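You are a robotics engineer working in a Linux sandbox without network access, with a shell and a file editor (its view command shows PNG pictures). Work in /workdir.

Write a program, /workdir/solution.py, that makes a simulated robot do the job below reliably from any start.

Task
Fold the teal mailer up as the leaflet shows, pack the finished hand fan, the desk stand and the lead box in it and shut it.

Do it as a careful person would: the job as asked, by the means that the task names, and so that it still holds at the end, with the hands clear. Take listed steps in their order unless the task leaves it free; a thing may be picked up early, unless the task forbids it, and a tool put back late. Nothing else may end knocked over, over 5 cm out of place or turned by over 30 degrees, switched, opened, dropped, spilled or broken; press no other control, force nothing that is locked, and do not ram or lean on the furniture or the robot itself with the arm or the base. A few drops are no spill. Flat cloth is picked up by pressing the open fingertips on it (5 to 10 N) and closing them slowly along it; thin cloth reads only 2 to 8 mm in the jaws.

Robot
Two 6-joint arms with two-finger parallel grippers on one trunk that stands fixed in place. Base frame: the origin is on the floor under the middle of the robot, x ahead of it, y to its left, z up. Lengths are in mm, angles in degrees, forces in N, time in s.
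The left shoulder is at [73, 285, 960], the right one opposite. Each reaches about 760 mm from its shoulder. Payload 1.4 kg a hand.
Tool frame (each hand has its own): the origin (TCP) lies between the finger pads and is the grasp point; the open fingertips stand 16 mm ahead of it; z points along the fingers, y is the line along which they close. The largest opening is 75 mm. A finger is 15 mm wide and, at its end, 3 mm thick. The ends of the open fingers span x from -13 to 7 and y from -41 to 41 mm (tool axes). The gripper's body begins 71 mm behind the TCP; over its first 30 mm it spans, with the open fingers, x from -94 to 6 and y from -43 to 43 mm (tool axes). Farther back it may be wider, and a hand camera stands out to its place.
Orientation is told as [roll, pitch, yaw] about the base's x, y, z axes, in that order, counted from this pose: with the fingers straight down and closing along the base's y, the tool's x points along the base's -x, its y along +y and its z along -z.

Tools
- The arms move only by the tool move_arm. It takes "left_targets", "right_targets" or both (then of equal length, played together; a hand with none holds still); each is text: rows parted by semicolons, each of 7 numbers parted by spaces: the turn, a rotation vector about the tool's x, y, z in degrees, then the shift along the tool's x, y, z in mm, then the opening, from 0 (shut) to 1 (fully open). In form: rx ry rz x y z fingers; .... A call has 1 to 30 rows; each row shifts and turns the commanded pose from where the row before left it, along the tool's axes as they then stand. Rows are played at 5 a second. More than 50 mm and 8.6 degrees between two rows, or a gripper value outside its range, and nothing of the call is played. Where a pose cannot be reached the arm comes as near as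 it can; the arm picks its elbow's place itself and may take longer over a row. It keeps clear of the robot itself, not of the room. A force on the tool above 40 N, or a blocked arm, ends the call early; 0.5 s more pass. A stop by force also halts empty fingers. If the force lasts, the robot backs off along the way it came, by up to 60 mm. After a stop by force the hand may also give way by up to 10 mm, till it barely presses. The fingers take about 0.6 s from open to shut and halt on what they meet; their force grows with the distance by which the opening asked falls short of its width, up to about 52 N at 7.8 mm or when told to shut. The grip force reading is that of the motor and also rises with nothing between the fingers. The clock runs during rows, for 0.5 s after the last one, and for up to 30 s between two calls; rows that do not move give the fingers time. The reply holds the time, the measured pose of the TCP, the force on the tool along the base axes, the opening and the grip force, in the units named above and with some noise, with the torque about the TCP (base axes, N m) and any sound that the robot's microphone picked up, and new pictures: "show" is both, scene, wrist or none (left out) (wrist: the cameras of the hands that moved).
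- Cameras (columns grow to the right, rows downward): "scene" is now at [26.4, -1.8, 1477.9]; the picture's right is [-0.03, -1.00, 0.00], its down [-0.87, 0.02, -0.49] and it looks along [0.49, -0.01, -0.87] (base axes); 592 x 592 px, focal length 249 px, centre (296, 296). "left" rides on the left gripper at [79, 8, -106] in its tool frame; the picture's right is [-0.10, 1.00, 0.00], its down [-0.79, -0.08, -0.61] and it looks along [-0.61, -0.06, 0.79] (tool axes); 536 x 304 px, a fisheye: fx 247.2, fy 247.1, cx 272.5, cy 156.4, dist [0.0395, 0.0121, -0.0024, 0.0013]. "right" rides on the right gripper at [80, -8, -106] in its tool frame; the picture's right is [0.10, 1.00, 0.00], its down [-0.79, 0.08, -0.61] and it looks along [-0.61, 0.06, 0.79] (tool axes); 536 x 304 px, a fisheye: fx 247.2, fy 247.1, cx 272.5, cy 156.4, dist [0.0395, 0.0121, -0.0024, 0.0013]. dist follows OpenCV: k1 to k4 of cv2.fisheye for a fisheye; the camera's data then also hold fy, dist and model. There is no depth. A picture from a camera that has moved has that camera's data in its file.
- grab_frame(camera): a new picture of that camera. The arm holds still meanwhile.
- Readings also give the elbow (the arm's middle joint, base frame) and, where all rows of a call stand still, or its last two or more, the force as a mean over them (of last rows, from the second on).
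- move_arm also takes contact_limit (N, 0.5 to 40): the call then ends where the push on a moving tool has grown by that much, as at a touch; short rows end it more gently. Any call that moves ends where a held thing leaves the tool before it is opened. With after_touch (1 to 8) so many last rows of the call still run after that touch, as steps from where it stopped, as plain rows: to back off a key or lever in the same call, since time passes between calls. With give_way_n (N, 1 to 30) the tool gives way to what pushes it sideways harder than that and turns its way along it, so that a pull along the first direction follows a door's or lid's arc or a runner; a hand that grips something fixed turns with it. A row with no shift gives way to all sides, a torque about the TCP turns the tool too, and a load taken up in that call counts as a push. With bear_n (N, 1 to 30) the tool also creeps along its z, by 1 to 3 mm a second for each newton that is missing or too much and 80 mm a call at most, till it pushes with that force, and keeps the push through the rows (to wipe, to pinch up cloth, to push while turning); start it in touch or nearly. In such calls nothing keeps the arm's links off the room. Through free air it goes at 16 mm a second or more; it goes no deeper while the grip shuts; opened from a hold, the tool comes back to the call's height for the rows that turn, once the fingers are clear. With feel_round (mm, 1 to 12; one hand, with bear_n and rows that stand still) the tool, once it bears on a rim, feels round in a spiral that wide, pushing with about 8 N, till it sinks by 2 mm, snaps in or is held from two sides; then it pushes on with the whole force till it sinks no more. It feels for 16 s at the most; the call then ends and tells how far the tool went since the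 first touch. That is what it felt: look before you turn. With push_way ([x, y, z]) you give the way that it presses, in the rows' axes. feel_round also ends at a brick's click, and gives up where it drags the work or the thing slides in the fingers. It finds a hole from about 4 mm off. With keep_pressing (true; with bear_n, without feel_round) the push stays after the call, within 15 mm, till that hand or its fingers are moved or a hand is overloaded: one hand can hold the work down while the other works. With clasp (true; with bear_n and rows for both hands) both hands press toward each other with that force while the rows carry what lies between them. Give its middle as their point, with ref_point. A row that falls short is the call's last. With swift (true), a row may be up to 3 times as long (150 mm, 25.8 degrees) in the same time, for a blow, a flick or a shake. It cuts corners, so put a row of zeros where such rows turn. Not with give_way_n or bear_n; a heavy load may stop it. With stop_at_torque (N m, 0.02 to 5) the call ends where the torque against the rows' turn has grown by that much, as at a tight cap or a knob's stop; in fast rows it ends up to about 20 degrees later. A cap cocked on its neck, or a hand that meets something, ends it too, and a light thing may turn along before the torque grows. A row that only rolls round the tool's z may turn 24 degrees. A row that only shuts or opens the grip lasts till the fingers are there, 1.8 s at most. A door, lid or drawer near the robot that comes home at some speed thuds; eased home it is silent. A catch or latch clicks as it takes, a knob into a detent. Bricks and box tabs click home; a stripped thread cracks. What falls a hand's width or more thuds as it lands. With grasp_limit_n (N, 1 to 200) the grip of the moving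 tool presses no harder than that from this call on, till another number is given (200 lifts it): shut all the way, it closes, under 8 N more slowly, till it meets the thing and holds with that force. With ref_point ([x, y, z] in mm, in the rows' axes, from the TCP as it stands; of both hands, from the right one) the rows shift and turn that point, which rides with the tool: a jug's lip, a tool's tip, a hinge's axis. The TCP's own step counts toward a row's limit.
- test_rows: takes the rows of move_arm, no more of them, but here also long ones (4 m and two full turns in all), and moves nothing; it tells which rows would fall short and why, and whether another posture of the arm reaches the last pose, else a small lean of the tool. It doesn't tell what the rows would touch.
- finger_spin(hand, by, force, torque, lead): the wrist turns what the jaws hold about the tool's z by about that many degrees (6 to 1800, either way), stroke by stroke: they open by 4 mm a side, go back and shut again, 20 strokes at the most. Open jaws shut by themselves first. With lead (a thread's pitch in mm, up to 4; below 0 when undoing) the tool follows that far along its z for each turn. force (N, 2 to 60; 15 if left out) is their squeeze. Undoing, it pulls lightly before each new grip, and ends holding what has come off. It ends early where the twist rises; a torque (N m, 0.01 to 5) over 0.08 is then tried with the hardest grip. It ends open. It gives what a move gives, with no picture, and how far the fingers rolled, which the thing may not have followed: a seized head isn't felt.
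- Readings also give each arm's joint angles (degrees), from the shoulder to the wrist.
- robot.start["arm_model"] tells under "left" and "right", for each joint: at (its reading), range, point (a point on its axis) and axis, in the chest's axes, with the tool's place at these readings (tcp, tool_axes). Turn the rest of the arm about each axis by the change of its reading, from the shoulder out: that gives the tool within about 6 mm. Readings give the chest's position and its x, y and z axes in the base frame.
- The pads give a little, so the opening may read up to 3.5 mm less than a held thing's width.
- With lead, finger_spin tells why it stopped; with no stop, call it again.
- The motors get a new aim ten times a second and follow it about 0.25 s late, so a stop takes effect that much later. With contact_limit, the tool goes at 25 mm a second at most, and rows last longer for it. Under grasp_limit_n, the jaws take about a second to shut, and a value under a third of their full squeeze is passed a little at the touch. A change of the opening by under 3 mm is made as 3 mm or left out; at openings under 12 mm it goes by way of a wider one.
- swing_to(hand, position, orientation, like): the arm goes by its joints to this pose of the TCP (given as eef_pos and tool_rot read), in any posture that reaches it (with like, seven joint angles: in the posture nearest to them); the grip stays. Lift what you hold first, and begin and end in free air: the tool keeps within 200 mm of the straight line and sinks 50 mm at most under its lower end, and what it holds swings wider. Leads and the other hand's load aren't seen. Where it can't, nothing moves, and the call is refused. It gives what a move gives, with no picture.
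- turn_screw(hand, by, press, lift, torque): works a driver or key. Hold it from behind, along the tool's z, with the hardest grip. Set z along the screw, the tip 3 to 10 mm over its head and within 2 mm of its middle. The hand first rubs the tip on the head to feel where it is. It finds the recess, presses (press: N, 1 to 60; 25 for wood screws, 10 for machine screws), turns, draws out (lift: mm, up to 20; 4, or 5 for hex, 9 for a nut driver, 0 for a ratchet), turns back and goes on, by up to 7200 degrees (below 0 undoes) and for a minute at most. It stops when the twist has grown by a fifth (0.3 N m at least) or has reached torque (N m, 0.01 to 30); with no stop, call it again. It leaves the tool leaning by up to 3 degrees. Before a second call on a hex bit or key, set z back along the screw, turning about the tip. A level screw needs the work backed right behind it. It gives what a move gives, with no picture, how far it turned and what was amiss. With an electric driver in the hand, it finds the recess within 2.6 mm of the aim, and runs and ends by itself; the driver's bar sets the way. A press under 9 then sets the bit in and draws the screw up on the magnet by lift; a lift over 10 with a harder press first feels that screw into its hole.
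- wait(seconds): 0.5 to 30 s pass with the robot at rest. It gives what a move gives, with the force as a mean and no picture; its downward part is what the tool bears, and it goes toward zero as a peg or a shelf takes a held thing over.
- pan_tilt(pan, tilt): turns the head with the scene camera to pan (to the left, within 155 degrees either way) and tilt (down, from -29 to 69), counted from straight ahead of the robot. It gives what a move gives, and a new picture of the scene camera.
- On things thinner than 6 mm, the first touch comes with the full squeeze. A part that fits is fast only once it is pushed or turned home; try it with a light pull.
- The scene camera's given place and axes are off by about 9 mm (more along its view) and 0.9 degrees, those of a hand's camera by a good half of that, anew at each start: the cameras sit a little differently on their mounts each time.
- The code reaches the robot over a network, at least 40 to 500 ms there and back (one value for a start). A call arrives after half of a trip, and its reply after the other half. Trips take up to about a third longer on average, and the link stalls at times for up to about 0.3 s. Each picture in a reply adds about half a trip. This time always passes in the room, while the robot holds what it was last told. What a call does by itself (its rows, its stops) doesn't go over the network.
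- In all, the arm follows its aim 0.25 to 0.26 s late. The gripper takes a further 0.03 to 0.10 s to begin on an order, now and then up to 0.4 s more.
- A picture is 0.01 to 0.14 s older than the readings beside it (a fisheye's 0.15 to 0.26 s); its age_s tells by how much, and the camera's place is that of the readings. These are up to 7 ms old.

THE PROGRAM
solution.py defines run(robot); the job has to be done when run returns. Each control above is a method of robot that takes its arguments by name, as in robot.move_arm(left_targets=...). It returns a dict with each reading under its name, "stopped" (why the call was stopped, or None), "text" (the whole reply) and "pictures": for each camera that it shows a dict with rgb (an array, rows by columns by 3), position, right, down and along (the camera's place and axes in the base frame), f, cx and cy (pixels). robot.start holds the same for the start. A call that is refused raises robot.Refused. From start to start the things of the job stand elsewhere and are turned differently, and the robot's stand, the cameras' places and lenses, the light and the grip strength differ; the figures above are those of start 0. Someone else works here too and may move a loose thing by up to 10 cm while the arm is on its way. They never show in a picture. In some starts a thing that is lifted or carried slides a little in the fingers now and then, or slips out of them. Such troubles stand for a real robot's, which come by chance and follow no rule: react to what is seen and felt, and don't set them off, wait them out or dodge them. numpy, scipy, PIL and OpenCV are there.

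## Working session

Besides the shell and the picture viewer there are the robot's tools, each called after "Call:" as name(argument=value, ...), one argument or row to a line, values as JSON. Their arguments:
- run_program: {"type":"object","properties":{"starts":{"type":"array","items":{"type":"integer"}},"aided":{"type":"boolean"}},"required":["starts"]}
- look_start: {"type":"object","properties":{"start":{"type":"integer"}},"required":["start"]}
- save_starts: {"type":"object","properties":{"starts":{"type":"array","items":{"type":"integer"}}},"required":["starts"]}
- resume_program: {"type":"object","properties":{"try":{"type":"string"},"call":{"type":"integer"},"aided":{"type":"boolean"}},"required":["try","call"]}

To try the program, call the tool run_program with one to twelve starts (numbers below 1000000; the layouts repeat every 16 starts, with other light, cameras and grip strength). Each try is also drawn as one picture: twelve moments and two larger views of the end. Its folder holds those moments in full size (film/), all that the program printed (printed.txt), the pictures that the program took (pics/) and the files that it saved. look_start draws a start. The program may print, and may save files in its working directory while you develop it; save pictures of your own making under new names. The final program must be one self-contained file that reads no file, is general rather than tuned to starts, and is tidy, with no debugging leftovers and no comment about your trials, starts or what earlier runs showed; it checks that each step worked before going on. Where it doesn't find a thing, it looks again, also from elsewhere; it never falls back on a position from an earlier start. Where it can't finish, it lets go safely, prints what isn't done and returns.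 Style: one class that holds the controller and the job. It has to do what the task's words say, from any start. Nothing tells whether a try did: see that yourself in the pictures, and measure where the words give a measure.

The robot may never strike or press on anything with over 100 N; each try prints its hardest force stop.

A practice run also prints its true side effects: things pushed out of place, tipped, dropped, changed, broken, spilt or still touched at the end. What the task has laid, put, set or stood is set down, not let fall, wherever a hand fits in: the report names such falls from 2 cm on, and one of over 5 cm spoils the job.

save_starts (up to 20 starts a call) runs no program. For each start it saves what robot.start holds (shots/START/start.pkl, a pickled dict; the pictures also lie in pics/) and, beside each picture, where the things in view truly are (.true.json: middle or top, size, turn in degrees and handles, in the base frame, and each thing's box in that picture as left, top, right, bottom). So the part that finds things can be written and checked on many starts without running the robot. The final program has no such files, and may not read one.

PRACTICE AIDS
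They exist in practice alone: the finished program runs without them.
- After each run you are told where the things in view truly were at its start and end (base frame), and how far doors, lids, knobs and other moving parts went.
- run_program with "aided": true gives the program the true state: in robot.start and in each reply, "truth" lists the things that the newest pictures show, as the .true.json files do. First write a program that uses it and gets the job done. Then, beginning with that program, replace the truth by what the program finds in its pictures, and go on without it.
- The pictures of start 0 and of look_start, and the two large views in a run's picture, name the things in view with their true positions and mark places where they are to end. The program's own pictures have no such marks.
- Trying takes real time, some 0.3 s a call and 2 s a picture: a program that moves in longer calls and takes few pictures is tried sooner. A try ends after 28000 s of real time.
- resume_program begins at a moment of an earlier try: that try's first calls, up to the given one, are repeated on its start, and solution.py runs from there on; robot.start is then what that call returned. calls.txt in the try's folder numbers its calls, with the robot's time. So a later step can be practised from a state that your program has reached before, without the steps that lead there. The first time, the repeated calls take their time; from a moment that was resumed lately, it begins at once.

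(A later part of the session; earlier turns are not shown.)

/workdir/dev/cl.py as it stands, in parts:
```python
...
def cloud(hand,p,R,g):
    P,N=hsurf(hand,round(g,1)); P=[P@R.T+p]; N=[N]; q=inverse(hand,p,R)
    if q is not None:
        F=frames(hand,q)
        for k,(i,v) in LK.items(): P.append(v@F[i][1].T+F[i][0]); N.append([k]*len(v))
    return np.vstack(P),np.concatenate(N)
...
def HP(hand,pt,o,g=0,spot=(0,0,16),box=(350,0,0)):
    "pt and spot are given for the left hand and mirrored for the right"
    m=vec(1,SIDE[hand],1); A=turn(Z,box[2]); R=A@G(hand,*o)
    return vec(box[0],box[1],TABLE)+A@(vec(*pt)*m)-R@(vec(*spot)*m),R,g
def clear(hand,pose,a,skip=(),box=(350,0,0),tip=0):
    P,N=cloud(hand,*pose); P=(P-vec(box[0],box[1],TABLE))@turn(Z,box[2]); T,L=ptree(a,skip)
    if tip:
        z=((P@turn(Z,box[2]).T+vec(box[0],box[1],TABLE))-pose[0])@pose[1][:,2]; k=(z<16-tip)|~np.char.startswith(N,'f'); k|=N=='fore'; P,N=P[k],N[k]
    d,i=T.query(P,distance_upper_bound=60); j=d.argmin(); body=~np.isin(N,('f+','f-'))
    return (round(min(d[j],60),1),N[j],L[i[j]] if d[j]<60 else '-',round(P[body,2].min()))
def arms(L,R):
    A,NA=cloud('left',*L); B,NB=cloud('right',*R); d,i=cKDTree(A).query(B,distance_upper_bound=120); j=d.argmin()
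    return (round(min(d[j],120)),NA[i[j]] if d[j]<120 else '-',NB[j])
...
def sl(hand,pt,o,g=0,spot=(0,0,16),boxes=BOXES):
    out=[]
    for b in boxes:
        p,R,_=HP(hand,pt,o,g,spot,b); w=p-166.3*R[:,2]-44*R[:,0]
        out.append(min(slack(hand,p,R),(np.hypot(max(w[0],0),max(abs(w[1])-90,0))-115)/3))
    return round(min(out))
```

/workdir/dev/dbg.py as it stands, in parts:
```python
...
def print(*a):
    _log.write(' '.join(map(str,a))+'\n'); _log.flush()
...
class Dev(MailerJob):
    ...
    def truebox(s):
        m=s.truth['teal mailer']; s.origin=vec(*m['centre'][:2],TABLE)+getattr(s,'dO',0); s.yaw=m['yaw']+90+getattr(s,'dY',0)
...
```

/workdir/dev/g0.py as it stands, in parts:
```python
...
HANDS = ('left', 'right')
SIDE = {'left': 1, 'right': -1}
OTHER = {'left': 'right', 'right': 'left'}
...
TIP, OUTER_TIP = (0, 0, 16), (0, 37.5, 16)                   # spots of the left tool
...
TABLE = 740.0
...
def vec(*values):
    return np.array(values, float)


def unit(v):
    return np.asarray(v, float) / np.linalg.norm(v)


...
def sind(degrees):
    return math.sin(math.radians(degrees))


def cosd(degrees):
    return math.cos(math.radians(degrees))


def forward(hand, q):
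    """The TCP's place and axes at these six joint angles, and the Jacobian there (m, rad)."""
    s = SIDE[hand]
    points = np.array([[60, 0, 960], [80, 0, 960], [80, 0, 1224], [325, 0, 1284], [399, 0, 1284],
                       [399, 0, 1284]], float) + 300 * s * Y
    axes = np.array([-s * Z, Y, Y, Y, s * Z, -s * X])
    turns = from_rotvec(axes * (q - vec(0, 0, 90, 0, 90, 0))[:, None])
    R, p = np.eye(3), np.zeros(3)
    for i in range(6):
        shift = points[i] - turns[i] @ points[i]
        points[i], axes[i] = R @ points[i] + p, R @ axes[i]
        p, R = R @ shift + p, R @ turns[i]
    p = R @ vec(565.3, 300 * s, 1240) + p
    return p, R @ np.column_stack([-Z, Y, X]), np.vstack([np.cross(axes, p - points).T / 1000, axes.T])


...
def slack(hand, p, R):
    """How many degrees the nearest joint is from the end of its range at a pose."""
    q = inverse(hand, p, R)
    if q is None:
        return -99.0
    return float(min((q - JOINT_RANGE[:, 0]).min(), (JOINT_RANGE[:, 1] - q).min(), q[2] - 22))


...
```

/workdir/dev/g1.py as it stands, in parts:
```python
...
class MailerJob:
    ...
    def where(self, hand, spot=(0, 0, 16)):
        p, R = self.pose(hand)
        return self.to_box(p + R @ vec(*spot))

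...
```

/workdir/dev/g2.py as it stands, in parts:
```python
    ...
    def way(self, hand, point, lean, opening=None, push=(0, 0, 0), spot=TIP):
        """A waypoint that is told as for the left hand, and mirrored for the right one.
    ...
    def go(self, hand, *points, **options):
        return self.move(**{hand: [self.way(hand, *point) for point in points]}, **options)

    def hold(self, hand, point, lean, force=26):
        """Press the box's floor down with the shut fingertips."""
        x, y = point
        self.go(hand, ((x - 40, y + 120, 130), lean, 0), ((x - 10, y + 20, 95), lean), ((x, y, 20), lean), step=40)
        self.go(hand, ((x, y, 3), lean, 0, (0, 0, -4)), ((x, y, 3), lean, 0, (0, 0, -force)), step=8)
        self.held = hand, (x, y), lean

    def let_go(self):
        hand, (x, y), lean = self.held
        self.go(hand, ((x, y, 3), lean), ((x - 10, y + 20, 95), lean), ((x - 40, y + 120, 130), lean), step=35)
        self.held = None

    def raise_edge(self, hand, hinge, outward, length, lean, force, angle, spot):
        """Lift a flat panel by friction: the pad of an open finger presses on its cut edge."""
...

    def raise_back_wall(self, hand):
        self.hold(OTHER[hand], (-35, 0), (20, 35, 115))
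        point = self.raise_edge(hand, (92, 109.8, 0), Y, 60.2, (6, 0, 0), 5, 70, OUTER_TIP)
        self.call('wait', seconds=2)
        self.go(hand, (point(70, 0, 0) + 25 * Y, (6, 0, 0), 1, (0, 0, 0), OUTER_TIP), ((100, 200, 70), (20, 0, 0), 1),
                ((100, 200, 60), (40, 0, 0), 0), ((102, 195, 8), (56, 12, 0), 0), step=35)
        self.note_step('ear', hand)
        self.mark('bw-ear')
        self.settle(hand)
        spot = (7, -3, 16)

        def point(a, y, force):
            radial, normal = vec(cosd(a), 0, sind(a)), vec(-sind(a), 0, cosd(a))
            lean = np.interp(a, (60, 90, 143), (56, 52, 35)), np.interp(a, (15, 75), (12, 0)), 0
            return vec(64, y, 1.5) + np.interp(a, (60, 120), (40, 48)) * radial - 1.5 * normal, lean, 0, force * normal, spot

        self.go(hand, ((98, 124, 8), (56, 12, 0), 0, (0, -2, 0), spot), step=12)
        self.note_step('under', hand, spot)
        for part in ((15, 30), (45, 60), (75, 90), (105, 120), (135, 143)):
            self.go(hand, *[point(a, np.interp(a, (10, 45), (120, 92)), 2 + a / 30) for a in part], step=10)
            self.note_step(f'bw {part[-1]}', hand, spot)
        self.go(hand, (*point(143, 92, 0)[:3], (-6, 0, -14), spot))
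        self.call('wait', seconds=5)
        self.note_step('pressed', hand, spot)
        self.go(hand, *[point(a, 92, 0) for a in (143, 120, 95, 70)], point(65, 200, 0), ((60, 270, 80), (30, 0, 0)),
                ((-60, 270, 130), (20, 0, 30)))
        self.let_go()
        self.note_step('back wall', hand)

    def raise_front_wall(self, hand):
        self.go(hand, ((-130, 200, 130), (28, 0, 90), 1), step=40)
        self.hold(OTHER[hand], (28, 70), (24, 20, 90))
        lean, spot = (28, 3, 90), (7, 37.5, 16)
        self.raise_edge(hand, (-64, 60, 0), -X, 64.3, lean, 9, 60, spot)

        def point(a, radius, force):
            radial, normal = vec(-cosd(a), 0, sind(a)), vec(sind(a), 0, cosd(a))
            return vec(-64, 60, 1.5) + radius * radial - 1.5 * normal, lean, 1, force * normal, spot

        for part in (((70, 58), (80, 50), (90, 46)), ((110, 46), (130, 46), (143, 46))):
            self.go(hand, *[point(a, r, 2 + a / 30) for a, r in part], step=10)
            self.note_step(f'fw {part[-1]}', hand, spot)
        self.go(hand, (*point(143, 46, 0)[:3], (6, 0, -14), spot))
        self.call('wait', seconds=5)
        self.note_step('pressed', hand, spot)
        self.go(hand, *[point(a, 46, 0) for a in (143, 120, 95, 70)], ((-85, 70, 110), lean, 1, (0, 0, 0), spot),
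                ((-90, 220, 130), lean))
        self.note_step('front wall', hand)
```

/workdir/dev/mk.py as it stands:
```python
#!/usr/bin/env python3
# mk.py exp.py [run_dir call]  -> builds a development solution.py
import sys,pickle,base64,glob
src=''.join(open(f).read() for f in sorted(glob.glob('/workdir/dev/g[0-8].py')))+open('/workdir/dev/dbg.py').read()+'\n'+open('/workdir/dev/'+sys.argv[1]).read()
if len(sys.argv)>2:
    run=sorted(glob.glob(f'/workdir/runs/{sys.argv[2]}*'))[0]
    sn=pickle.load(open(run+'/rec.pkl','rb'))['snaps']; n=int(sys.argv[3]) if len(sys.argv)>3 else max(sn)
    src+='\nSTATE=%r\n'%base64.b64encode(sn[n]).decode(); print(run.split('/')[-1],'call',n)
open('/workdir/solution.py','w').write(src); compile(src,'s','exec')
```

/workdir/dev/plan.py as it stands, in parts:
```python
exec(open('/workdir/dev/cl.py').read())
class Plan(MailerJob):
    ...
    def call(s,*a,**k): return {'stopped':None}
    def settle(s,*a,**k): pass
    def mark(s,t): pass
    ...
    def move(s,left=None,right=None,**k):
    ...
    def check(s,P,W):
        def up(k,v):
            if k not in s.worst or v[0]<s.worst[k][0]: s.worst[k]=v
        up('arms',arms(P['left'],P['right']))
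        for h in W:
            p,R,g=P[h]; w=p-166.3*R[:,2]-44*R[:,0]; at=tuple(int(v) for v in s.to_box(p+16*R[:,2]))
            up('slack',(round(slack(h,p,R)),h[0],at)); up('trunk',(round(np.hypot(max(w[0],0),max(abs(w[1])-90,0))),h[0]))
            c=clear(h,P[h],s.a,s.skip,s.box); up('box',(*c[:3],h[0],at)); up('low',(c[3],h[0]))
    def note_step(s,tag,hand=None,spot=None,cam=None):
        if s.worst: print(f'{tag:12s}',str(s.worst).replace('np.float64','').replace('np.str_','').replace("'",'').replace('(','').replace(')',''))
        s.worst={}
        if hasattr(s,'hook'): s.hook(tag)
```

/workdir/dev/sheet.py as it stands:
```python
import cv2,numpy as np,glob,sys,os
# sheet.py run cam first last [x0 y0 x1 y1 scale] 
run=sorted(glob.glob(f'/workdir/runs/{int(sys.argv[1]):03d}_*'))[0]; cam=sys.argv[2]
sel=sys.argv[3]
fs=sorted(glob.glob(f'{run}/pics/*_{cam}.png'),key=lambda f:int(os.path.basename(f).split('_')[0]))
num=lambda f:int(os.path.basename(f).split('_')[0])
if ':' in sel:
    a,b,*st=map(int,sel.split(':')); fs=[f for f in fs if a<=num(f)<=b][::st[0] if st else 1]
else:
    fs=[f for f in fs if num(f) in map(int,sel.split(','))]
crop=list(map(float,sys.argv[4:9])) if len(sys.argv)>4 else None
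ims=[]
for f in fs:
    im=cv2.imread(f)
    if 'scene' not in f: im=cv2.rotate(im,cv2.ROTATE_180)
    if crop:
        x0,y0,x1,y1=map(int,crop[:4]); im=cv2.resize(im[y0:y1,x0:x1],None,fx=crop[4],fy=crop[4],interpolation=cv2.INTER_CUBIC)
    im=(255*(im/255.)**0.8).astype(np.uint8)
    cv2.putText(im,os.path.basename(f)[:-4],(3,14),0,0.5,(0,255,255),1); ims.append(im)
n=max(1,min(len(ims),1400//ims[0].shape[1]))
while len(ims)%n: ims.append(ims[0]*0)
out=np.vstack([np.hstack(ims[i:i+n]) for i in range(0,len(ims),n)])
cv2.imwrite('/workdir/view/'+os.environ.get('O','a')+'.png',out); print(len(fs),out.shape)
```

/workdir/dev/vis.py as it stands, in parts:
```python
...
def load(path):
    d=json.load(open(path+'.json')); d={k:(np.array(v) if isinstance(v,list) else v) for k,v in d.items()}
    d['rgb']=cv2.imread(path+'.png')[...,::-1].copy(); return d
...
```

View /workdir/start0/pics/000_scene.png

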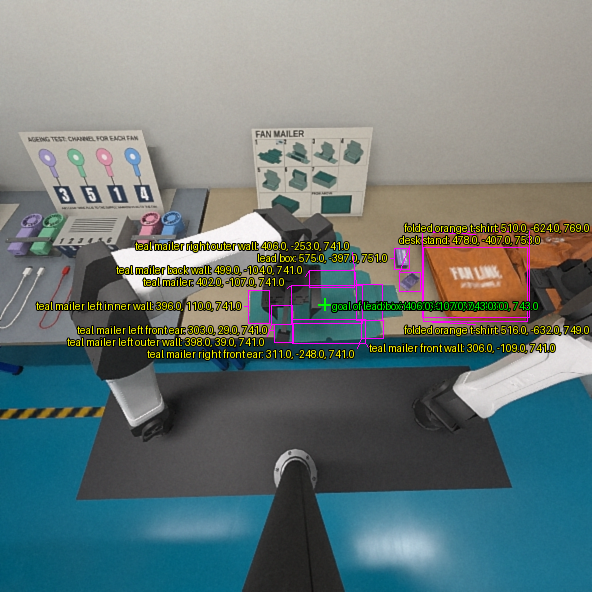

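View /workdir/view/leaf.png

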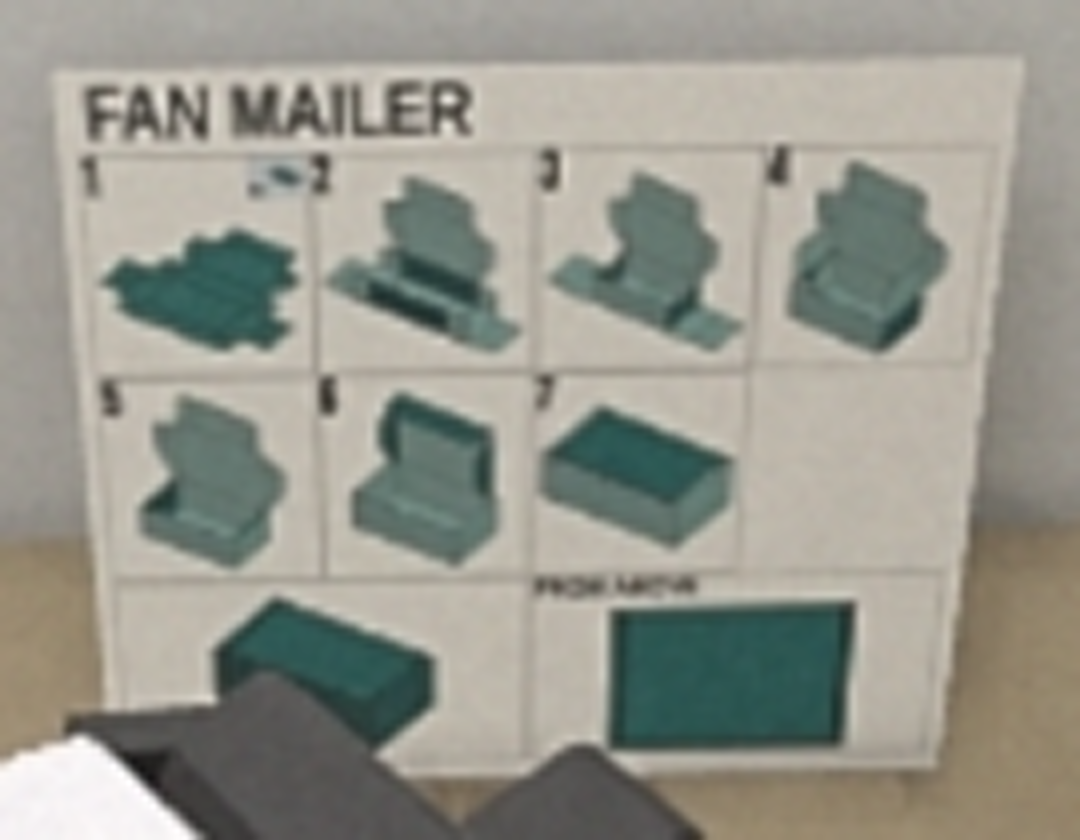

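```bash
cd /workdir && python3 - <<'E'
import pickle,numpy as np
L=pickle.load(open('dev/layouts.pkl','rb'))
print(type(L))
k=list(L)[0] if isinstance(L,dict) else 0
print(L[k])
E
cat runs/013_start4/printed.txt | head -30; cat shots/4/pics/000_scene.true.json | head -c 3500
```

```text
<class 'dict'>
{'o': array([ 402., -107.]), 'yaw': 2.0, 'items': {'finished hand fan': ([641.0, 224.0, 762.0], [175.0, 70.0, 44.0], 95.0), 'desk stand': ([478.0, -407.0, 753.0], [68.0, 38.0, 26.0], -51.0), 'lead box': ([575.0, -397.0, 751.0], [75.0, 36.0, 22.0], 175.0)}}
{"time_s": 0.0, "things": [{"name": "teal mailer", "centre": [324.0, 43.0, 741.0], "size": [226.0, 128.0, 3.0], "yaw": -94.0, "tilt": 0, "foot_top_z": [740.0, 743.0], "box": [255, 306, 327, 352]}, {"name": "finished hand fan", "centre": [546.0, 307.0, 762.0], "size": [175.0, 70.0, 44.0], "yaw": 34.0, "tilt": 0, "foot_top_z": [740.0, 784.0], "box": [219, 247, 232, 273]}, {"name": "teal mailer inside", "top": [328.0, 43.0, 743.0], "size": [182.0, 101.0], "yaw": -94.0}, {"name": "desk stand", "centre": [421.0, -282.0, 753.0], "size": [68.0, 38.0, 26.0], "yaw": 1.0, "tilt": 0, "foot_top_z": [740.0, 766.0], "box": [382, 304, 395, 322]}, {"name": "lead box", "centre": [651.0, -131.0, 751.0], "size": [75.0, 36.0, 22.0], "yaw": -96.0, "tilt": 0, "foot_top_z": [740.0, 762.0], "box": [335, 250, 355, 262]}, {"name": "teal mailer right wall top", "centre": [312.0, -138.0, 741.0], "moves": "turns", "axis": [-1.0, 0.06, 0.0], "pivot": [313.0, -134.0, 741.0], "now": 0.0, "shut_open": [90.0, 0.0], "box": [343, 320, 348, 355]}, {"name": "teal mailer right outer wall", "centre": [315.0, -102.0, 741.0], "moves": "turns", "axis": [-1.0, 0.06, 0.0], "pivot": [317.0, -70.0, 741.0], "now": 0.0, "shut_open": [90.0, 0.0], "box": [323, 316, 346,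 356]}, {"name": "teal mailer right inner wall", "centre": [310.0, -173.0, 741.0], "handles": [[309.0, -197.0, 741.0]], "moves": "turns", "axis": [-1.0, 0.06, 0.0], "pivot": [312.0, -141.0, 741.0], "now": 0.0, "shut_open": [90.0, 0.0], "box": [345, 321, 367, 358]}, {"name": "teal mailer right front ear", "centre": [220.0, -89.0, 741.0], "handles": [[222.0, -112.0, 741.0]], "moves": "turns", "axis": [-1.0, 0.06, 0.0], "pivot": [220.0, -60.0, 741.0], "now": -0.0, "shut_open": [90.0, 0.0], "box": [319, 353, 340, 373]}, {"name": "teal mailer right back ear", "centre": [410.0, -101.0, 741.0], "handles": [[405.0, -124.0, 741.0]], "moves": "turns", "axis": [-1.0, 0.06, 0.0], "pivot": [414.0, -72.0, 741.0], "now": 0.0, "shut_open": [90.0, 0.0], "box": [327, 301, 345, 318]}, {"name": "teal mailer left outer wall", "centre": [333.0, 189.0, 741.0], "moves": "turns", "axis": [1.0, -0.06, 0.0], "pivot": [331.0, 157.0, 741.0], "now": 0.0, "shut_open": [90.0, 0.0], "box": [236, 303, 264, 340]}, {"name": "teal mailer left front ear", "centre": [238.0, 188.0, 741.0], "handles": [[243.0, 211.0, 741.0]], "moves": "turns", "axis": [1.0, -0.06, 0.0], "pivot": [234.0, 159.0, 741.0], "now": -0.0, "shut_open": [90.0, 0.0], "box": [234, 338, 255, 359]}, {"name": "teal mailer front wall", "centre": [228.0, 50.0, 741.0], "moves": "turns", "axis": [0.06, 1.0, 0.0], "pivot": [260.0, 48.0, 741.0], "now": 0.0, "shut_open": [90.0, 0.0], "box": [250, 340, 322, 372]}, {"name": "teal mailer left wall top", "centre": [335.0, 225.0, 741.0], "moves": "turns", "axis": [1.0, -0.06, 0.0], "pivot": [335.0, 221.0, 741.0], "now": 0.0, "shut_open": [90.0, 0.0], "box": [234, 304, 246, 336]}, {"name": "teal mailer left back ear", "centre": [428.0, 176.0, 741.0], "handles": [[425.0, 199.0, 741.0]], "moves": "turns", "axis":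 [1.0, -0.06, 0.0], "pivot": [428.0, 147.0, 741.0], "now": 0.0, "shut_open": [90.0, 0.0], "box": [250, 291, 270, 306]}, {"name": "teal mailer back wall", "centre": [420.0, 37.0, 741.0], "moves": "turns", "axis": [-0.06, -1.0, 0.0], "pivot": [388.0, 39.0, 741.0], "now": -0.0, "shut_open": [90.0, 0.0], "box": [265, 291, 329, 316]}]}
```

```bash
cd /workdir
cat >> dev/cl.py <<'E'
def deck(hand,pose):
    P,N=cloud(hand,*pose); d=np.hypot(np.maximum(P[:,0]-175,0),np.maximum(np.abs(P[:,2]-838)-32,0)); j=d.argmin(); return round(d[j]),N[j]
E
python3 - <<'E'
s=open('/workdir/dev/plan.py').read()
s=s.replace("up('trunk',(round(np.hypot(max(w[0],0),max(abs(w[1])-90,0))),h[0]))","up('deck',(*deck(h,P[h]),h[0]))")
open('/workdir/dev/plan.py','w').write(s)
s=open('/workdir/dev/cl.py').read()
s=s.replace("out.append(min(slack(hand,p,R),(np.hypot(max(w[0],0),max(abs(w[1])-90,0))-115)/3))","out.append(slack(hand,p,R))")
open('/workdir/dev/cl.py','w').write(s)
E
cat > dev/t.py <<'E'
exec(open('/workdir/dev/cl.py').read())
import time
rng=np.random.default_rng(0)
a=dict(bw=143,lid=-12)
def score(v,box=(315,0,0)):
    p=HP('left',(v[0],v[1],3),v[2:5],0,box=box)
    s=slack('left',*p[:2])
    if s<6: return (-50,)
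    d=deck('left',p)
    if d[0]<5: return (-40,)
    c=clear('left',p,a,('base','fw','lfe','rfe','low','lwt','liw','row','rwt','riw'),box)
    return (min(c[0],d[0]-22,c[3]-8,s-3),c,d,round(s))
t=time.time(); res=[]
lo=vec(-35,0,0,-10,-90); hi=vec(0,70,70,45,175)
while time.time()-t<50:
    v=lo+rng.random(5)*(hi-lo); res.append((score(v),v))
res.sort(key=lambda r:-r[0][0]); print(len(res))
for s,v in res[:10]:
    for i in range(120):
        w=np.clip(v+rng.normal(size=5)*vec(3,6,3,3,6),lo,hi); u=score(w)
        if u[0]>s[0]: s,v=u,w
    print(v.round(),s)
E
timeout 500 python3 dev/t.py 2>&1 | sed 's/np.float64//g;s/np.str_//g'
```

```text
2059
[-8.  9. 48. 12. 40.] ((0.5), ((0.5), ('f+'), ('bw'), 12), (46, ('cam')), 34)
[-23.  31.  34.  20.  92.] ((0.5), ((0.5), ('f+root'), ('lid'), 40), (32, ('plate')), 27)
[-19.  15.   2.   9. 116.] ((0.5), ((0.5), ('f+root'), ('lid'), 37), (26, ('plate')), 61)
[ -7.  70.  17.  -9. -41.] ((0.5), ((0.5), ('f-'), ('bw'), 27), (67, ('cam')), 51)
[-10.  12.  39.  -4. 107.] ((0.5), ((0.5), ('f+root'), ('lid'), 33), (69, ('plate')), 44)
[-35.  14.   0.  12. 102.] ((0.6), ((0.6), ('motor'), ('tf'), 36), (23, ('plate')), 61)
[-6. 45. 43. 18. 30.] ((0.5), ((0.5), ('f-root'), ('lid'), 18), (26, ('cam')), 28)
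[-15.   2.  24. -10.  -8.] ((0.4), ((0.4), ('plate'), ('lid'), 25), (41, ('cam')), 63)
[ -3.  40.   8.   4. 120.] ((0.4), ((0.4), ('plate'), ('lid'), 42), (46, ('plate')), 50)
[-12.  47.   3.  13.  91.] ((0.4), ((0.4), ('plate'), ('lid'), 39), (61, ('plate')), 58)
```

```bash
cd /workdir && cat > dev/t.py <<'E'
exec(open('/workdir/dev/cl.py').read())
import time,sys
rng=np.random.default_rng(0)
def roof(P,a,l):
    # signed clearance under the folded back wall and lid
    d1=vec(cosd(a),0,sind(a)); n1=vec(-sind(a),0,cosd(a)); h=vec(64,0,1.5); Q=P-h
    s=Q@d1; n=Q@n1-1.5; y=np.abs(P[:,1])
    c1=np.maximum(np.maximum(n,y-170),s-65)
    d2=vec(cosd(a+l),0,sind(a+l)); n2=vec(-sind(a+l),0,cosd(a+l)); Q=P-h-65*d1; s=Q@d2; n=Q@n2-1.5
    w=np.interp(s+129,[133,137.5,147,165,185,228,249,312],[101.7,116,131,147.5,158,158,101.7,98])
    c2=np.maximum(np.maximum(n,(y-w)*.8),np.maximum(-s,s-183))
    return np.minimum(c1,c2)
def score(v,box,a):
    p=HP('left',(v[0],v[1],3),v[2:5],0,box=box)
    s=slack('left',*p[:2])
    if s<0: return (-500,)
    P,N=cloud('left',*p); dk=np.hypot(np.maximum(P[:,0]-175,0),np.maximum(np.abs(P[:,2]-838)-32,0))+np.minimum(P[:,0]-175,0)*(np.abs(P[:,2]-838)<32)
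    Q=P-vec(box[0],box[1],TABLE); r=roof(Q,a,-12); low=Q[~np.isin(N,('f+','f-')),2].min()
    return (round(min(r.min(),dk.min()-22,low-8,s-3),1),round(r.min()),N[r.argmin()],round(dk.min()),N[dk.argmin()],round(low),round(s))
for box,a in (((315,0,0),143),((315,0,0),128),((370,0,0),143)):
  print(box,a)
  res=[]
  lo=vec(-35,0,0,-10,-90); hi=vec(0,70,70,45,175)
  for i in range(1500):
    v=lo+rng.random(5)*(hi-lo); res.append((score(v,box,a),v))
  res.sort(key=lambda r:-r[0][0])
  for s,v in res[:5]:
    for i in range(300):
        w=np.clip(v+rng.normal(size=5)*vec(3,6,3,3,6)*rng.random(),lo,hi); u=score(w,box,a)
        if u[0]>s[0]: s,v=u,w
    print(v.round(),s)
E
timeout 550 python3 dev/t.py 2>&1 | sed 's/np.float64//g;s/np.str_//g'
```

```text
(315, 0, 0) 143
[-24.  32.  57.  12. 120.] ((-12.4), -12, ('plate'), 10, ('plate'), 2, 15)
[-25.  62.  59.  11. 120.] ((-11.8), -12, ('plate'), 10, ('plate'), -2, 12)
[-24.  56.  58.  13. 119.] ((-11.9), -12, ('plate'), 10, ('plate'), 0, 12)
[-31.  28.  59.   7. 123.] ((-12.1), -12, ('plate'), 10, ('plate'), -3, 17)
[-29.  70.  63.   1. 139.] ((-11.5), -11, ('plate'), 11, ('plate'), -2, 15)
(315, 0, 0) 128
[ -5.  70.  50.  10. 156.] ((0.2), 0, ('plate'), 22, ('plate'), 19, 6)
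[-19.  28.   4.  27.  98.] ((-6.1), -6, ('m5'), 16, ('motor'), 31, 52)
[-12.   3.   0.  31.  81.] ((-0.3), 0, ('m5'), 22, ('motor'), 33, 60)
[-17.  47.  21.  33.  79.] ((-8.5), -9, ('m5'), 14, ('motor'), 40, 29)
[-34.  70.  47.  16.  90.] ((2.3), 2, ('m5'), 30, ('plate'), 10, 14)
(370, 0, 0) 143
[-35.  52.  53.  19. 115.] ((0.1), 0, ('plate'), 22, ('l4'), 9, 19)
[-34.   8.  25.  37.  96.] ((-5.9), -6, ('m5'), 16, ('motor'), 29, 35)
[-35.  67.  45.  20. 140.] ((-0.8), -1, ('plate'), 21, ('l4'), 21, 17)
[-34.   6.  23.  39.  88.] ((-5.6), -5, ('m5'), 16, ('motor'), 29, 38)
[-35.  50.  50.  17. 141.] ((-2.6), -3, ('plate'), 20, ('l4'), 17, 19)
```

```bash
cd /workdir && python3 - <<'E'
s=open('dev/t.py').read()
s=s[:s.index('for box,a in')]+'''
for box,a,lo,hi in (((390,0,0),143,(-45,0),(0,70)),((390,0,0),143,(-58,0),(0,100)),((390,0,0),143,(-115,0),(-75,60)),((315,0,0),143,(-58,0),(0,160)),((315,0,0),105,(-10,0),(30,70))):
  print(box,a,lo,hi)
  res=[]
  lo=vec(*lo,0,-10,-90); hi=vec(*hi,70,45,175)
  for i in range(1000):
    v=lo+rng.random(5)*(hi-lo); res.append((score(v,box,a),v))
  res.sort(key=lambda r:-r[0][0])
  for s,v in res[:4]:
    for i in range(400):
        w=np.clip(v+rng.normal(size=5)*vec(3,6,3,3,6)*rng.random(),lo,hi); u=score(w,box,a)
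        if u[0]>s[0]: s,v=u,w
    print(v.round(),s)
'''
open('dev/t.py','w').write(s)
E
timeout 550 python3 dev/t.py 2>&1 | sed 's/np.float64//g;s/np.str_//g'
```

```text
(390, 0, 0) 143 (-45, 0) (0, 70)
[-45.  70.  48.  22. 114.] ((8.4), 8, ('plate'), 30, ('l4'), 20, 19)
[-45.  24.  32.  40.  84.] ((-0.5), 0, ('m5'), 22, ('motor'), 23, 29)
[-45.  54.  53.  14. 142.] ((3.7), 4, ('plate'), 26, ('l4'), 13, 21)
[-45.  51.  53.  17. 121.] ((5.6), 6, ('plate'), 29, ('l4'), 14, 22)
(390, 0, 0) 143 (-58, 0) (0, 100)
[-58.  75.  48.  18. 118.] ((13.2), 13, ('m5'), 35, ('l4'), 24, 18)
[-58.  84.  48.  14. 144.] ((10.6), 11, ('plate'), 33, ('l4'), 21, 15)
[-58.   0.  24.  34.  92.] ((4.7), 5, ('m5'), 28, ('motor'), 35, 39)
[-58.  46.  24.  35.  91.] ((3.9), 4, ('m5'), 26, ('motor'), 34, 29)
(390, 0, 0) 143 (-115, 0) (-75, 60)
[-96.  29.  25.  24.  84.] ((11.3), 11, ('m5'), 33, ('motor'), 46, 33)
[-105.   27.   21.   21.   84.] ((12.1), 12, ('m5'), 34, ('plate'), 46, 38)
[-87.  22.  22.  26.  88.] ((10.1), 10, ('m5'), 32, ('motor'), 43, 37)
[-89.   0.  25.  26.  84.] ((10.9), 11, ('m5'), 33, ('motor'), 44, 39)
(315, 0, 0) 143 (-58, 0) (0, 160)
[-30. 160.  23.   1. -69.] ((15.8), 16, ('f-'), 54, ('cam'), 24, 30)
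[-14. 160.  53.  -3.   3.] ((6.6), 7, ('f-'), 29, ('cam'), 15, 35)
[-19. 159.  23.  13. -71.] ((14.6), 15, ('cam'), 38, ('cam'), 23, 21)
[-32. 160.  23.  -1. -67.] ((15.7), 16, ('f-'), 55, ('cam'), 24, 32)
(315, 0, 0) 105 (-10, 0) (30, 70)
[ 5. 46. 19. 25. 87.] ((31.3), 31, ('plate'), 53, ('motor'), 43, 38)
[-7.  7. 31. 21. 82.] ((32.0), 32, ('m5'), 54, ('motor'), 41, 36)
[-3.  2. 18. 21. 90.] ((33.1), 33, ('plate'), 55, ('motor'), 44, 49)
[-2. 43. 16. 23. 85.] ((32.2), 32, ('m5'), 54, ('motor'), 43, 41)
```

```bash
cd /workdir && cat > dev/t.py <<'E'
exec(open('/workdir/dev/cl.py').read())
def az(t,p): return (t*cosd(p),t*sind(p),-p)
spot=(7,-3,16)
for box in ((315,0,0),(390,0,0)):
  print(box)
  for a,r,y,t,p,e in ((0,44,114,56,30,50),(15,44,108,56,30,50),(30,46,100,56,25,45),(50,50,95,56,15,40),(70,52,92,55,5,30),(90,52,92,52,0,30),(110,52,92,52,0,30),(130,50,92,52,0,20),(143,50,92,52,0,0)):
    radial, normal = vec(cosd(a), 0, sind(a)), vec(-sind(a), 0, cosd(a))
    pt=vec(64,y,1.5)+r*radial-1.5*normal+(Z*5 if a==0 else 0)
    P=HP('left',pt,az(t,p),0,spot,box)
    H=HP('right',(5,46,3),(19,25,87),0,box=box) if box[0]<350 else HP('right',(-45,70,3),(48,22,114),0,box=box)
    print(a,clear('left',P,dict(bw=a,lbe=e),('base','bw','lbe'),box),'sl',round(slack('left',*P[:2])),deck('left',P),arms(P,H))
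E
timeout 550 python3 dev/t.py 2>&1 | sed "s/np.float64//g;s/np.str_//g;s/[(']//g;s/)//g"
```

```text
315, 0, 0
0 9.6, plate, liw, 10 sl 44 104, cam 120, -, f+
15 15.7, f-, llw, 17 sl 44 102, cam 120, -, f+
30 7.0, f-, llw, 29 sl 43 105, cam 120, -, f+
50 0.4, f-root, llw, 44 sl 38 112, cam 120, -, f+
70 0.4, f-, lid, 57 sl 35 116, cam 120, f-, f-root
90 0.2, f-root, llw, 65 sl 37 109, cam 107, f-, f-root
110 3.8, f-, lid, 62 sl 37 91, cam 100, f-, f-root
130 9.0, f-, lid, 52 sl 37 77, cam 100, f-, f-root
143 11.5, f-, lid, 44 sl 37 68, cam 102, f-, f-root
390, 0, 0
0 9.6, plate, liw, 10 sl 45 178, cam 120, -, f+
15 15.7, f-, llw, 17 sl 45 177, cam 120, -, f+
30 7.0, f-, llw, 29 sl 42 180, cam 120, -, f+
50 0.4, f-root, llw, 44 sl 37 187, cam 120, -, f+
70 0.4, f-, lid, 57 sl 35 191, cam 120, -, f+
90 0.2, f-root, llw, 65 sl 37 184, cam 120, -, f+
110 3.8, f-, lid, 62 sl 37 166, cam 120, -, f+
130 9.0, f-, lid, 52 sl 37 152, cam 120, -, f+
143 11.5, f-, lid, 44 sl 37 143, cam 120, -, f+
```

```bash
cd /workdir && python3 - <<'E'
s=open('dev/g0.py').read()
s=s.replace('''def forward(hand, q):''','''def slant(tilt, toward=0.0):
    """The lean of a hand that is tilted outward and then swung round toward the robot."""
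    return tilt * cosd(toward), tilt * sind(toward), -toward


def forward(hand, q):''')
open('dev/g0.py','w').write(s)
s=open('dev/g2.py').read()
a=s.index('    def raise_back_wall'); b=s.index('    def raise_front_wall')
s=s[:a]+'''    def slide_box(self, x, y, yaw=0.0, half=150):
        """Slide the mailer over the table under the shut fingertips of both hands."""
        def both(*points, **options):
            self.move(**{hand: [self.way(hand, *point) for point in points] for hand in HANDS}, **options)

        lean = (15, 10, 20)
        both(((-10, half + 30, 110), lean, 0), ((0, half, 18), lean), step=40)
        self.settle(*HANDS)
        both(((0, half, 3), lean, 0, (0, 0, -6)), step=6)
        self.note_step('slide down', 'left')
        start = np.r_[self.origin[:2], self.yaw]
        lags = {hand: self.where(hand) - (0, SIDE[hand] * half, 3) for hand in HANDS}
        ways = {hand: [] for hand in HANDS}
        for t in np.linspace(0, 1, 7)[1:]:
            before = {hand: self.way(hand, (0, half, 3), lean)[0] for hand in HANDS}
            *place, self.yaw = start + t * (vec(x, y, yaw) - start)
            self.origin = vec(*place, TABLE)
            for hand in HANDS:
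                p, R, _, _ = self.way(hand, (0, half, 3), lean)
                ways[hand].append((p, R, 0, 2 * unit(p - before[hand] + 1e-6) - 6 * Z))
        self.move(**ways, step=10)
        self.note_step('slid', 'left')
        self.note_step('slid', 'right')
        both(((0, half, 3), lean), ((-10, half + 30, 110), lean), step=25)

    def back_wall_way(self, a, force):
        """The waypoint at which the side of the shut fingertips holds the back wall at an angle."""
        radial, normal = vec(cosd(a), 0, sind(a)), vec(-sind(a), 0, cosd(a))
        point = vec(64, np.interp(a, (5, 45), (112, 92)), 1.5) + np.interp(a, (15, 60), (44, 50)) * radial - 1.5 * normal
        lean = slant(np.interp(a, (60, 90), (56, 52)), np.interp(a, (15, 45, 60, 100), (30, 10, -6, -3)))
        return point, lean, 0, force * (normal - 0.3 * radial), (7, -3, 16)

    def raise_back_wall(self, hand):
        self.hold(OTHER[hand], (5, 46), (19, 25, 87))
        point = self.raise_edge(hand, (92, 109.8, 0), Y, 60.2, (6, 0, 0), 5, 70, OUTER_TIP)
        self.call('wait', seconds=2)
        lean, spot = slant(56, 30), (7, -3, 16)
        self.go(hand, (point(70, 0, 0) + 25 * Y, (6, 0, 0), 1, (0, 0, 0), OUTER_TIP), ((95, 200, 70), (20, 0, 0), 1),
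                ((95, 200, 60), slant(40, 20), 0), ((100, 185, 12), lean, 0, (0, 0, 0), spot), step=35)
        self.note_step('ear', hand)
        self.mark('bw-ear')
        self.settle(hand)
        self.go(hand, ((104, 160, 6), lean, 0, (0, 0, -1), spot), ((108, 116, 5), lean, 0, (0, -4, -1), spot), step=10)
        self.note_step('under', hand, spot, 1)
        for part in ((8, 15), (30, 45), (60, 75), (90, 100)):
            self.go(hand, *[(*w[:3], w[3] - np.interp(a, (15, 45), (4, 0)) * Y, w[4]) for a in part for w in [self.back_wall_way(a, 1.5 + a / 20)]], step=8)
            self.note_step(f'bw {part[-1]}', hand, spot)
        self.call('wait', seconds=3)
        self.note_step('held', hand, spot)
        self.go(hand, *[self.back_wall_way(a, 0) for a in (100, 70, 40)], ((108, 200, 35), lean, 0), ((60, 230, 100), (30, 0, 0)))
        self.let_go()
        self.note_step('back wall', hand)

    def crease_back_wall(self, hand):
        spot = (7, -3, 16)
        self.hold(OTHER[hand], (-45, 70), (48, 22, 114))
        point, lean = self.back_wall_way(30, 0)[:2]
        self.go(hand, ((80, 230, 80), (30, 0, 0), 0), (point + (10, 100, 0), lean, 0, (0, 0, 0), spot), self.back_wall_way(30, 0))
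        for part in ((45, 60, 75), (90, 105), (120, 132), (143,)):
            self.go(hand, *[self.back_wall_way(a, np.interp(a, (50, 100, 143), (0, 5, 7))) for a in part], step=8)
            self.note_step(f'bw {part[-1]}', hand, spot)
        self.go(hand, self.back_wall_way(143, 13))
        self.call('wait', seconds=5)
        self.note_step('pressed', hand, spot)
        self.go(hand, *[self.back_wall_way(a, 0) for a in (143, 120, 95, 70)], ((90, 220, 50), slant(52), 0), ((60, 270, 100), (30, 0, 0)))
        self.let_go()
        self.note_step('back wall', hand)

'''+s[b:]
open('dev/g2.py','w').write(s)
E
cat > dev/e12.py <<'E'
def exp(s):
    s.slide_box(315,0); s.note_step('slide','left'); s.truebox(); s.mark('slid')
    s.raise_back_wall('right'); s.truebox(); s.mark('bw1')
    s.slide_box(390,0); s.note_step('slide','left'); s.truebox(); s.mark('slid2')
    s.crease_back_wall('right'); s.truebox(); s.mark('bw2')
E
cat > dev/t.py <<'E'
exec(open('/workdir/dev/plan.py').read())
s=Plan((324,43,-4)); s.skip=('base','low','row','lwt','rwt'); s.slide_box(315,0); s.box=(315,0,0); s.note_step('up')
s.skip=('base','bw','lbe','rbe','lid','tf','llw','rlw');s.raise_back_wall('right')
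s.a['bw']=55; s.skip=('base','low','row','lwt','rwt');s.slide_box(390,0); s.box=(390,0,0); s.note_step('up')
s.skip=('base','bw','lbe','rbe','lid','tf','llw','rlw'); s.crease_back_wall('right')
E
timeout 550 python3 dev/t.py; python3 dev/mk.py e12.py 013_start4 23
```

```text
slide down   {arms: 120, -, f+, slack: 20, l, -98, 355, 192, deck: 15, cam, r, box: 24.4, f+, liw, l, 0, 150, 3, low: 46, l}
slid         {arms: 120, -, f+, slack: 40, l, 6, 164, 3, deck: 16, cam, r, box: 0.7, f+, riw, r, 0, -150, 3, low: 46, l}
up           {arms: 120, -, f+, slack: 40, l, 0, 150, 3, deck: 19, cam, r, box: 0.7, f+, riw, r, 0, -150, 3, low: 46, l}
edge         {arms: 99, f+root, f+root, slack: 25, l, -35, 166, 130, deck: 52, motor, l, box: 19.3, f-, row, r, 92, -132, 3, low: 37, r}
raised       {arms: 78, plate, f+, slack: 37, r, 92, -93, 60, deck: 129, cam, r, box: 19.7, f-, row, r, 92, -132, 9, low: 42, r}
ear          {arms: 90, plate, f+, slack: 38, r, 105, -189, 9, deck: 97, cam, r, box: 20.8, plate, riw, r, 105, -189, 9, low: 17, r}
under        {arms: 120, -, f+, slack: 40, r, 109, -164, 3, deck: 101, cam, r, box: 8.1, plate, riw, r, 113, -120, 2, low: 10, r}
bw 15        {arms: 120, -, f+, slack: 44, r, 113, -115, 3, deck: 104, cam, r, box: 8.9, plate, riw, r, 113, -115, 3, low: 12, r}
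bw 45        {arms: 120, -, f+, slack: 36, r, 105, -94, 31, deck: 114, cam, r, box: 28.0, plate, row, r, 110, -103, 20, low: 29, r}
bw 75        {arms: 117, f+root, f+, slack: 32, r, 97, -92, 41, deck: 131, cam, r, box: 47.0, f-, row, r, 85, -93, 46, low: 50, r}
bw 100       {arms: 104, f+root, f+, slack: 36, r, 72, -93, 49, deck: 106, cam, r, box: 46.8, f-, row, r, 63, -93, 48, low: 62, r}
back wall    {arms: 104, f+root, f+, slack: 25, l, -35, 166, 130, deck: 52, motor, l, box: 37.1, plate, row, r, 107, -97, 28, low: 36, r}
slide down   {arms: 120, -, f+, slack: 32, l, -26, 171, 123, deck: 20, cam, r, box: 24.4, f+, liw, l, 0, 150, 3, low: 46, l}
slid         {arms: 120, -, f+, slack: 43, l, -62, 150, 3, deck: 33, cam, r, box: 0.3, f+, lbe, l, -12, 150, 3, low: 46, l}
up           {arms: 120, -, f+, slack: 51, l, -10, 180, 110, deck: 92, cam, r, box: 0.3, f-root, llw, l, 0, 150, 3, low: 46, l}
bw 75        {arms: 120, -, f+, slack: 13, l, -75, 156, 118, deck: 30, l4, l, box: 7.7, f-, fw, l, -45, 70, 3, low: 20, l}
bw 105       {arms: 120, -, f+, slack: 36, r, 72, -93, 49, deck: 176, cam, r, box: 46.0, f-, row, r, 59, -93, 47, low: 62, r}
bw 132       {arms: 120, -, f+, slack: 36, r, 47, -93, 43, deck: 156, cam, r, box: 36.4, f-, row, r, 38, -93, 37, low: 51, r}
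bw 143       {arms: 120, -, f+, slack: 36, r, 32, -93, 30, deck: 149, cam, r, box: 30.2, f-, row, r, 32, -93, 30, low: 44, r}
pressed      {arms: 120, -, f+, slack: 36, r, 32, -93, 30, deck: 149, cam, r, box: 30.2, f-, row, r, 32, -93, 30, low: 44, r}
back wall    {arms: 120, -, f+, slack: 13, l, -75, 156, 118, deck: 30, l4, l, box: 7.7, f-, fw, l, -45, 70, 3, low: 20, l}
013_start4 call 23
```

```bash
cd /workdir && sed -i 's/lean = (15, 10, 20)/lean = (15, 3, 80)/; s/((-10, half + 30, 110), lean/((0, half + 30, 110), lean/g' dev/g2.py && timeout 550 python3 dev/t.py | grep -E "^(slid|up)"; python3 dev/mk.py e12.py 013_start4 23
```

```text
slide down   {arms: 120, -, f+, slack: 20, l, -96, 355, 192, deck: 88, plate, r, box: 25.8, f+, liw, l, 0, 150, 3, low: 49, l}
slid         {arms: 120, -, f+, slack: 42, l, 9, 171, 3, deck: 89, plate, r, box: 0.7, f+, riw, r, 0, -135, 3, low: 49, l}
up           {arms: 120, -, f+, slack: 42, l, 0, 150, 3, deck: 91, plate, l, box: 0.7, f+, riw, r, 0, -150, 3, low: 49, l}
slide down   {arms: 120, -, f+, slack: 32, l, -23, 170, 123, deck: 72, plate, l, box: 25.8, f+, liw, l, 0, 150, 3, low: 49, l}
slid         {arms: 120, -, f+, slack: 45, l, -62, 150, 3, deck: 104, plate, l, box: 0.2, f+, lbe, l, 0, 150, 3, low: 49, l}
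up           {arms: 120, -, f+, slack: 43, l, 0, 180, 110, deck: 166, plate, l, box: 0.2, f+, lbe, l, 0, 150, 3, low: 49, l}
013_start4 call 23
```

Call:
resume_program(
  try="013_start4",
  call=23,
  aided=true,
)

```text
start 4: the program ran to its end; ended at 90 s after 41 calls; force stops 1, the hardest at 40 N; side effects: fan box is still touched; picture: runs/015_start4/film.png
truly, at the start (base frame, mm): teal mailer middle [324.0, 43.0, 741.0], turned -94.0 degrees; finished hand fan middle [546.0, 307.0, 762.0], turned 34.0 degrees; teal mailer inside top [328.0, 43.0, 743.0], turned -94.0 degrees; desk stand middle [421.0, -282.0, 753.0], turned 1.0 degrees; lead box middle [651.0, -131.0, 751.0], turned -96.0 degrees; teal mailer right wall top middle [312.0, -138.0, 741.0], turned to 0.0 degrees (shut 90.0, open 0.0); teal mailer right outer wall middle [315.0, -102.0, 741.0], turned to 0.0 degrees (shut 90.0, open 0.0); teal mailer right inner wall middle [310.0, -173.0, 741.0], turned to 0.0 degrees (shut 90.0, open 0.0); teal mailer right front ear middle [220.0, -89.0, 741.0], turned to -0.0 degrees (shut 90.0, open 0.0); teal mailer right back ear middle [410.0, -101.0, 741.0], turned to 0.0 degrees (shut 90.0, open 0.0); teal mailer left outer wall middle [333.0, 189.0, 741.0], turned to 0.0 degrees (shut 90.0, open 0.0); teal mailer left front ear middle [238.0, 188.0, 741.0], turned to -0.0 degrees (shut 90.0, open 0.0); teal mailer front wall middle [228.0, 50.0, 741.0], turned to 0.0 degrees (shut 90.0, open 0.0); teal mailer left wall top middle [335.0, 225.0, 741.0], turned to 0.0 degrees (shut 90.0, open 0.0); teal mailer left back ear middle [428.0, 176.0, 741.0], turned to 0.0 degrees (shut 90.0, open 0.0); teal mailer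 back wall middle [420.0, 37.0, 741.0], turned to -0.0 degrees (shut 90.0, open 0.0)
truly, at the end (base frame, mm): teal mailer middle [333.0, 20.0, 741.0], turned -86.0 degrees; finished hand fan middle [546.0, 307.0, 762.0], turned 34.0 degrees; teal mailer inside top [337.0, 20.0, 743.0], turned -86.0 degrees; desk stand middle [442.0, -201.0, 753.0], turned 2.0 degrees; lead box middle [651.0, -131.0, 751.0], turned -96.0 degrees; teal mailer right outer wall middle [342.0, -126.0, 742.0], turned to 0.1 degrees (shut 90.0, open 0.0); teal mailer right back ear middle [436.0, -94.0, 769.0], turned to 70.0 degrees (shut 90.0, open 0.0); teal mailer right wall top middle [345.0, -162.0, 742.0], turned to 0.5 degrees (shut 90.0, open 0.0); teal mailer left outer wall middle [323.0, 165.0, 741.0], turned to 0.0 degrees (shut 90.0, open 0.0); teal mailer front wall middle [237.0, 13.0, 742.0], turned to 0.2 degrees (shut 90.0, open 0.0); teal mailer back wall middle [429.0, 26.0, 741.0], turned to -0.0 degrees (shut 90.0, open 0.0); teal mailer right inner wall middle [347.0, -197.0, 742.0], turned to -0.0 degrees (shut 90.0, open 0.0); teal mailer right front ear middle [247.0, -125.0, 742.0], turned to 0.0 degrees (shut 90.0, open 0.0); teal mailer left front ear middle [228.0, 152.0, 742.0], turned to 0.2 degrees (shut 90.0, open 0.0); teal mailer left wall top middle [321.0, 201.0, 742.0], turned to 0.4 degrees (shut 90.0, open 0.0); teal mailer left back ear middle [418.0, 164.0, 742.0], turned to 0.1 degrees (shut 90.0, open 0.0)
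truly, parts that move: teal mailer right wall top turns from 90 (shut) to 0 (open) degrees: 0 at the start, 0 to 0.7 on the way, 0.5 at the end; teal mailer right outer wall turns from 90 (shut) to 0 (open) degrees: 0 at the start, 0 to 0.2 on the way, 0.1 at the end; teal mailer right inner wall turns from 90 (shut) to 0 (open) degrees: 0 at the start, 0 to 0 on the way, -0 at the end; teal mailer right front ear turns from 90 (shut) to 0 (open) degrees: -0 at the start, -0 to -0 on the way, 0 at the end; teal mailer right back ear turns from 90 (shut) to 0 (open) degrees: 0 at the start, 0 to 120.1 on the way, 70 at the end; teal mailer left outer wall turns from 90 (shut) to 0 (open) degrees: 0 at the start, 0 to 0.2 on the way, 0 at the end; teal mailer left front ear turns from 90 (shut) to 0 (open) degrees: -0 at the start, -0 to 0.2 on the way, 0.2 at the end; teal mailer front wall turns from 90 (shut) to 0 (open) degrees: 0 at the start, 0 to 0.2 on the way, 0.2 at the end
```

```bash
cd /workdir && cat runs/015_start4/log.txt | cut -c1-260; ls runs/015_start4/pics | grep png | tr '\n' ' '; python3 dev/sheet.py 15 scene 0:99 180 200 460 420 1.6
```

```text
[29 44s] slide down: l [ -4.6 150.5   4.9] e=[-4.6  0.5  1.9] r=0.7 F=[-0.7 -0.6 13.9] o=0.0 | box 324 43 741 -4 0 
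[31 46s] slid: l [  9.  158.5   5.4] e=[9.  8.5 2.4] r=3.5 F=[3.  2.5 8.3] o=0.0 | box 321 22 742 -1 0 
[32 46s] slid: r [   0.  -142.3    6.2] e=[0.  7.7 3.2] r=2.0 F=[1.2 4.1 7.1] o=0.0 | box 321 22 741 -1 0 
[34 49s] slide: l [  5.  175.4 111.4] e=[ 5.  -4.6  1.4] r=1.4 F=[-0.1 -0.5 -0.8] o=0.0 | box 321 21 742 -1 0 
== MARK slid call 34 t 49.2
[42 63s] edge: r [  93.8 -168.8    3.2] e=[1.8 1.2 3.2] r=0.6 F=[-3.1 -6.3  1.3] o=75.1 | box 322 21 741 -1 0 
[44 66s] raised: r [  93.4 -123.2   61.4] e=[1.4 7.2 4.8] r=1.6 F=[-2.4 -1.7  0.2] o=75.1 | box 322 21 741 -1 0 rbe=32
[47 72s] ear: r [ 100.3 -193.1    7.8] e=[-4.9 -3.2 -1.8] r=2.0 F=[ 0.4 -0.5  1.3] o=0.0 | box 322 21 741 -1 0 rbe=32
== MARK bw-ear call 47 t 72.4
[52 77s] under: r [ 114.  -116.5   12. ] e=[ 6.  -0.5  7. ] r=3.1 F=[-2.8 -4.1  6.5] o=0.0 | box 322 21 741 -1 0 rbe=66
[55 79s] bw 15: r [ 106.5 -103.3   17. ] e=[-0.4  3.7  5.6] r=2.2 F=[ 2.  -3.  -1.5] o=0.0 | box 322 21 741 -1 0 rbe=118
[57 80s] bw 45: r [ 96.4 -90.6  37.5] e=[-2.6  1.4  3.1] r=2.9 F=[-0.4 -1.4  2.3] o=0.0 | box 322 21 741 -1 0 rbe=120
[59 82s] bw 75: r [ 51.  -90.3  42.7] e=[-27.4   1.7  -6.7] r=7.4 F=[ 1.4 -0.3 -0.6] o=0.0 | box 322 21 741 -1 0 rbe=114
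[61 84s] bw 100: r [ 18.4 -95.7  35.1] e=[-38.4  -3.7 -15.9] r=9.0 F=[ 2.4 -1.2 -1.1] o=0.0 | box 322 21 741 -1 0 rbe=86
[63 88s] held: r [ 18.8 -95.6  34.3] e=[-38.   -3.6 -16.7] r=8.8 F=[ 2.6 -0.2 -0.6] o=0.0 | box 322 21 741 -1 0 rbe=86
  # 64 move_arm TEXT stopped in row 5 (left hand): the force on the tool passed its limit at 40 N (the readings are from after the stop); the commanded pose is now the measured one ['stopped in row 5 (left hand): the force on the tool passed its limit at 40 N 
(most recent call last):
    try: exp(s)
    s.raise_back_wall('right'); s.truebox(); s.mark('bw1')
    self.go(hand, *[self.back_wall_way(a, 0) for a in (100, 70, 40)], ((108, 200, 35), lean, 0), ((60, 230, 100), (30, 0, 0)))
    return self.move(**{hand: [self.way(hand, *point) for point in points]}, **options)
    reply = self.play(aims, **options, **({'show': show} if show and last else {}))
    reply = self.call('move_arm', **{h + '_targets': '; '.join(texts[h][first:first + 30]) for h in aims},
                      **options)
    if (r.get('stopped') and 'force' in r['stopped'] or 'out of reach' in r['text']) and not getattr(s,'tough',0): raise RuntimeError('stop')
RuntimeError: stop

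== MARK end call 64 t 89.7
037_scene.png 039_scene.png 040_scene.png 042_scene.png 052_scene.png 054_scene.png 058_scene.png 063_scene.png 064_right.png 066_scene.png 068_scene.png 070_scene.png 072_scene.png 074_scene.png 13 (1760, 1344, 3)
```

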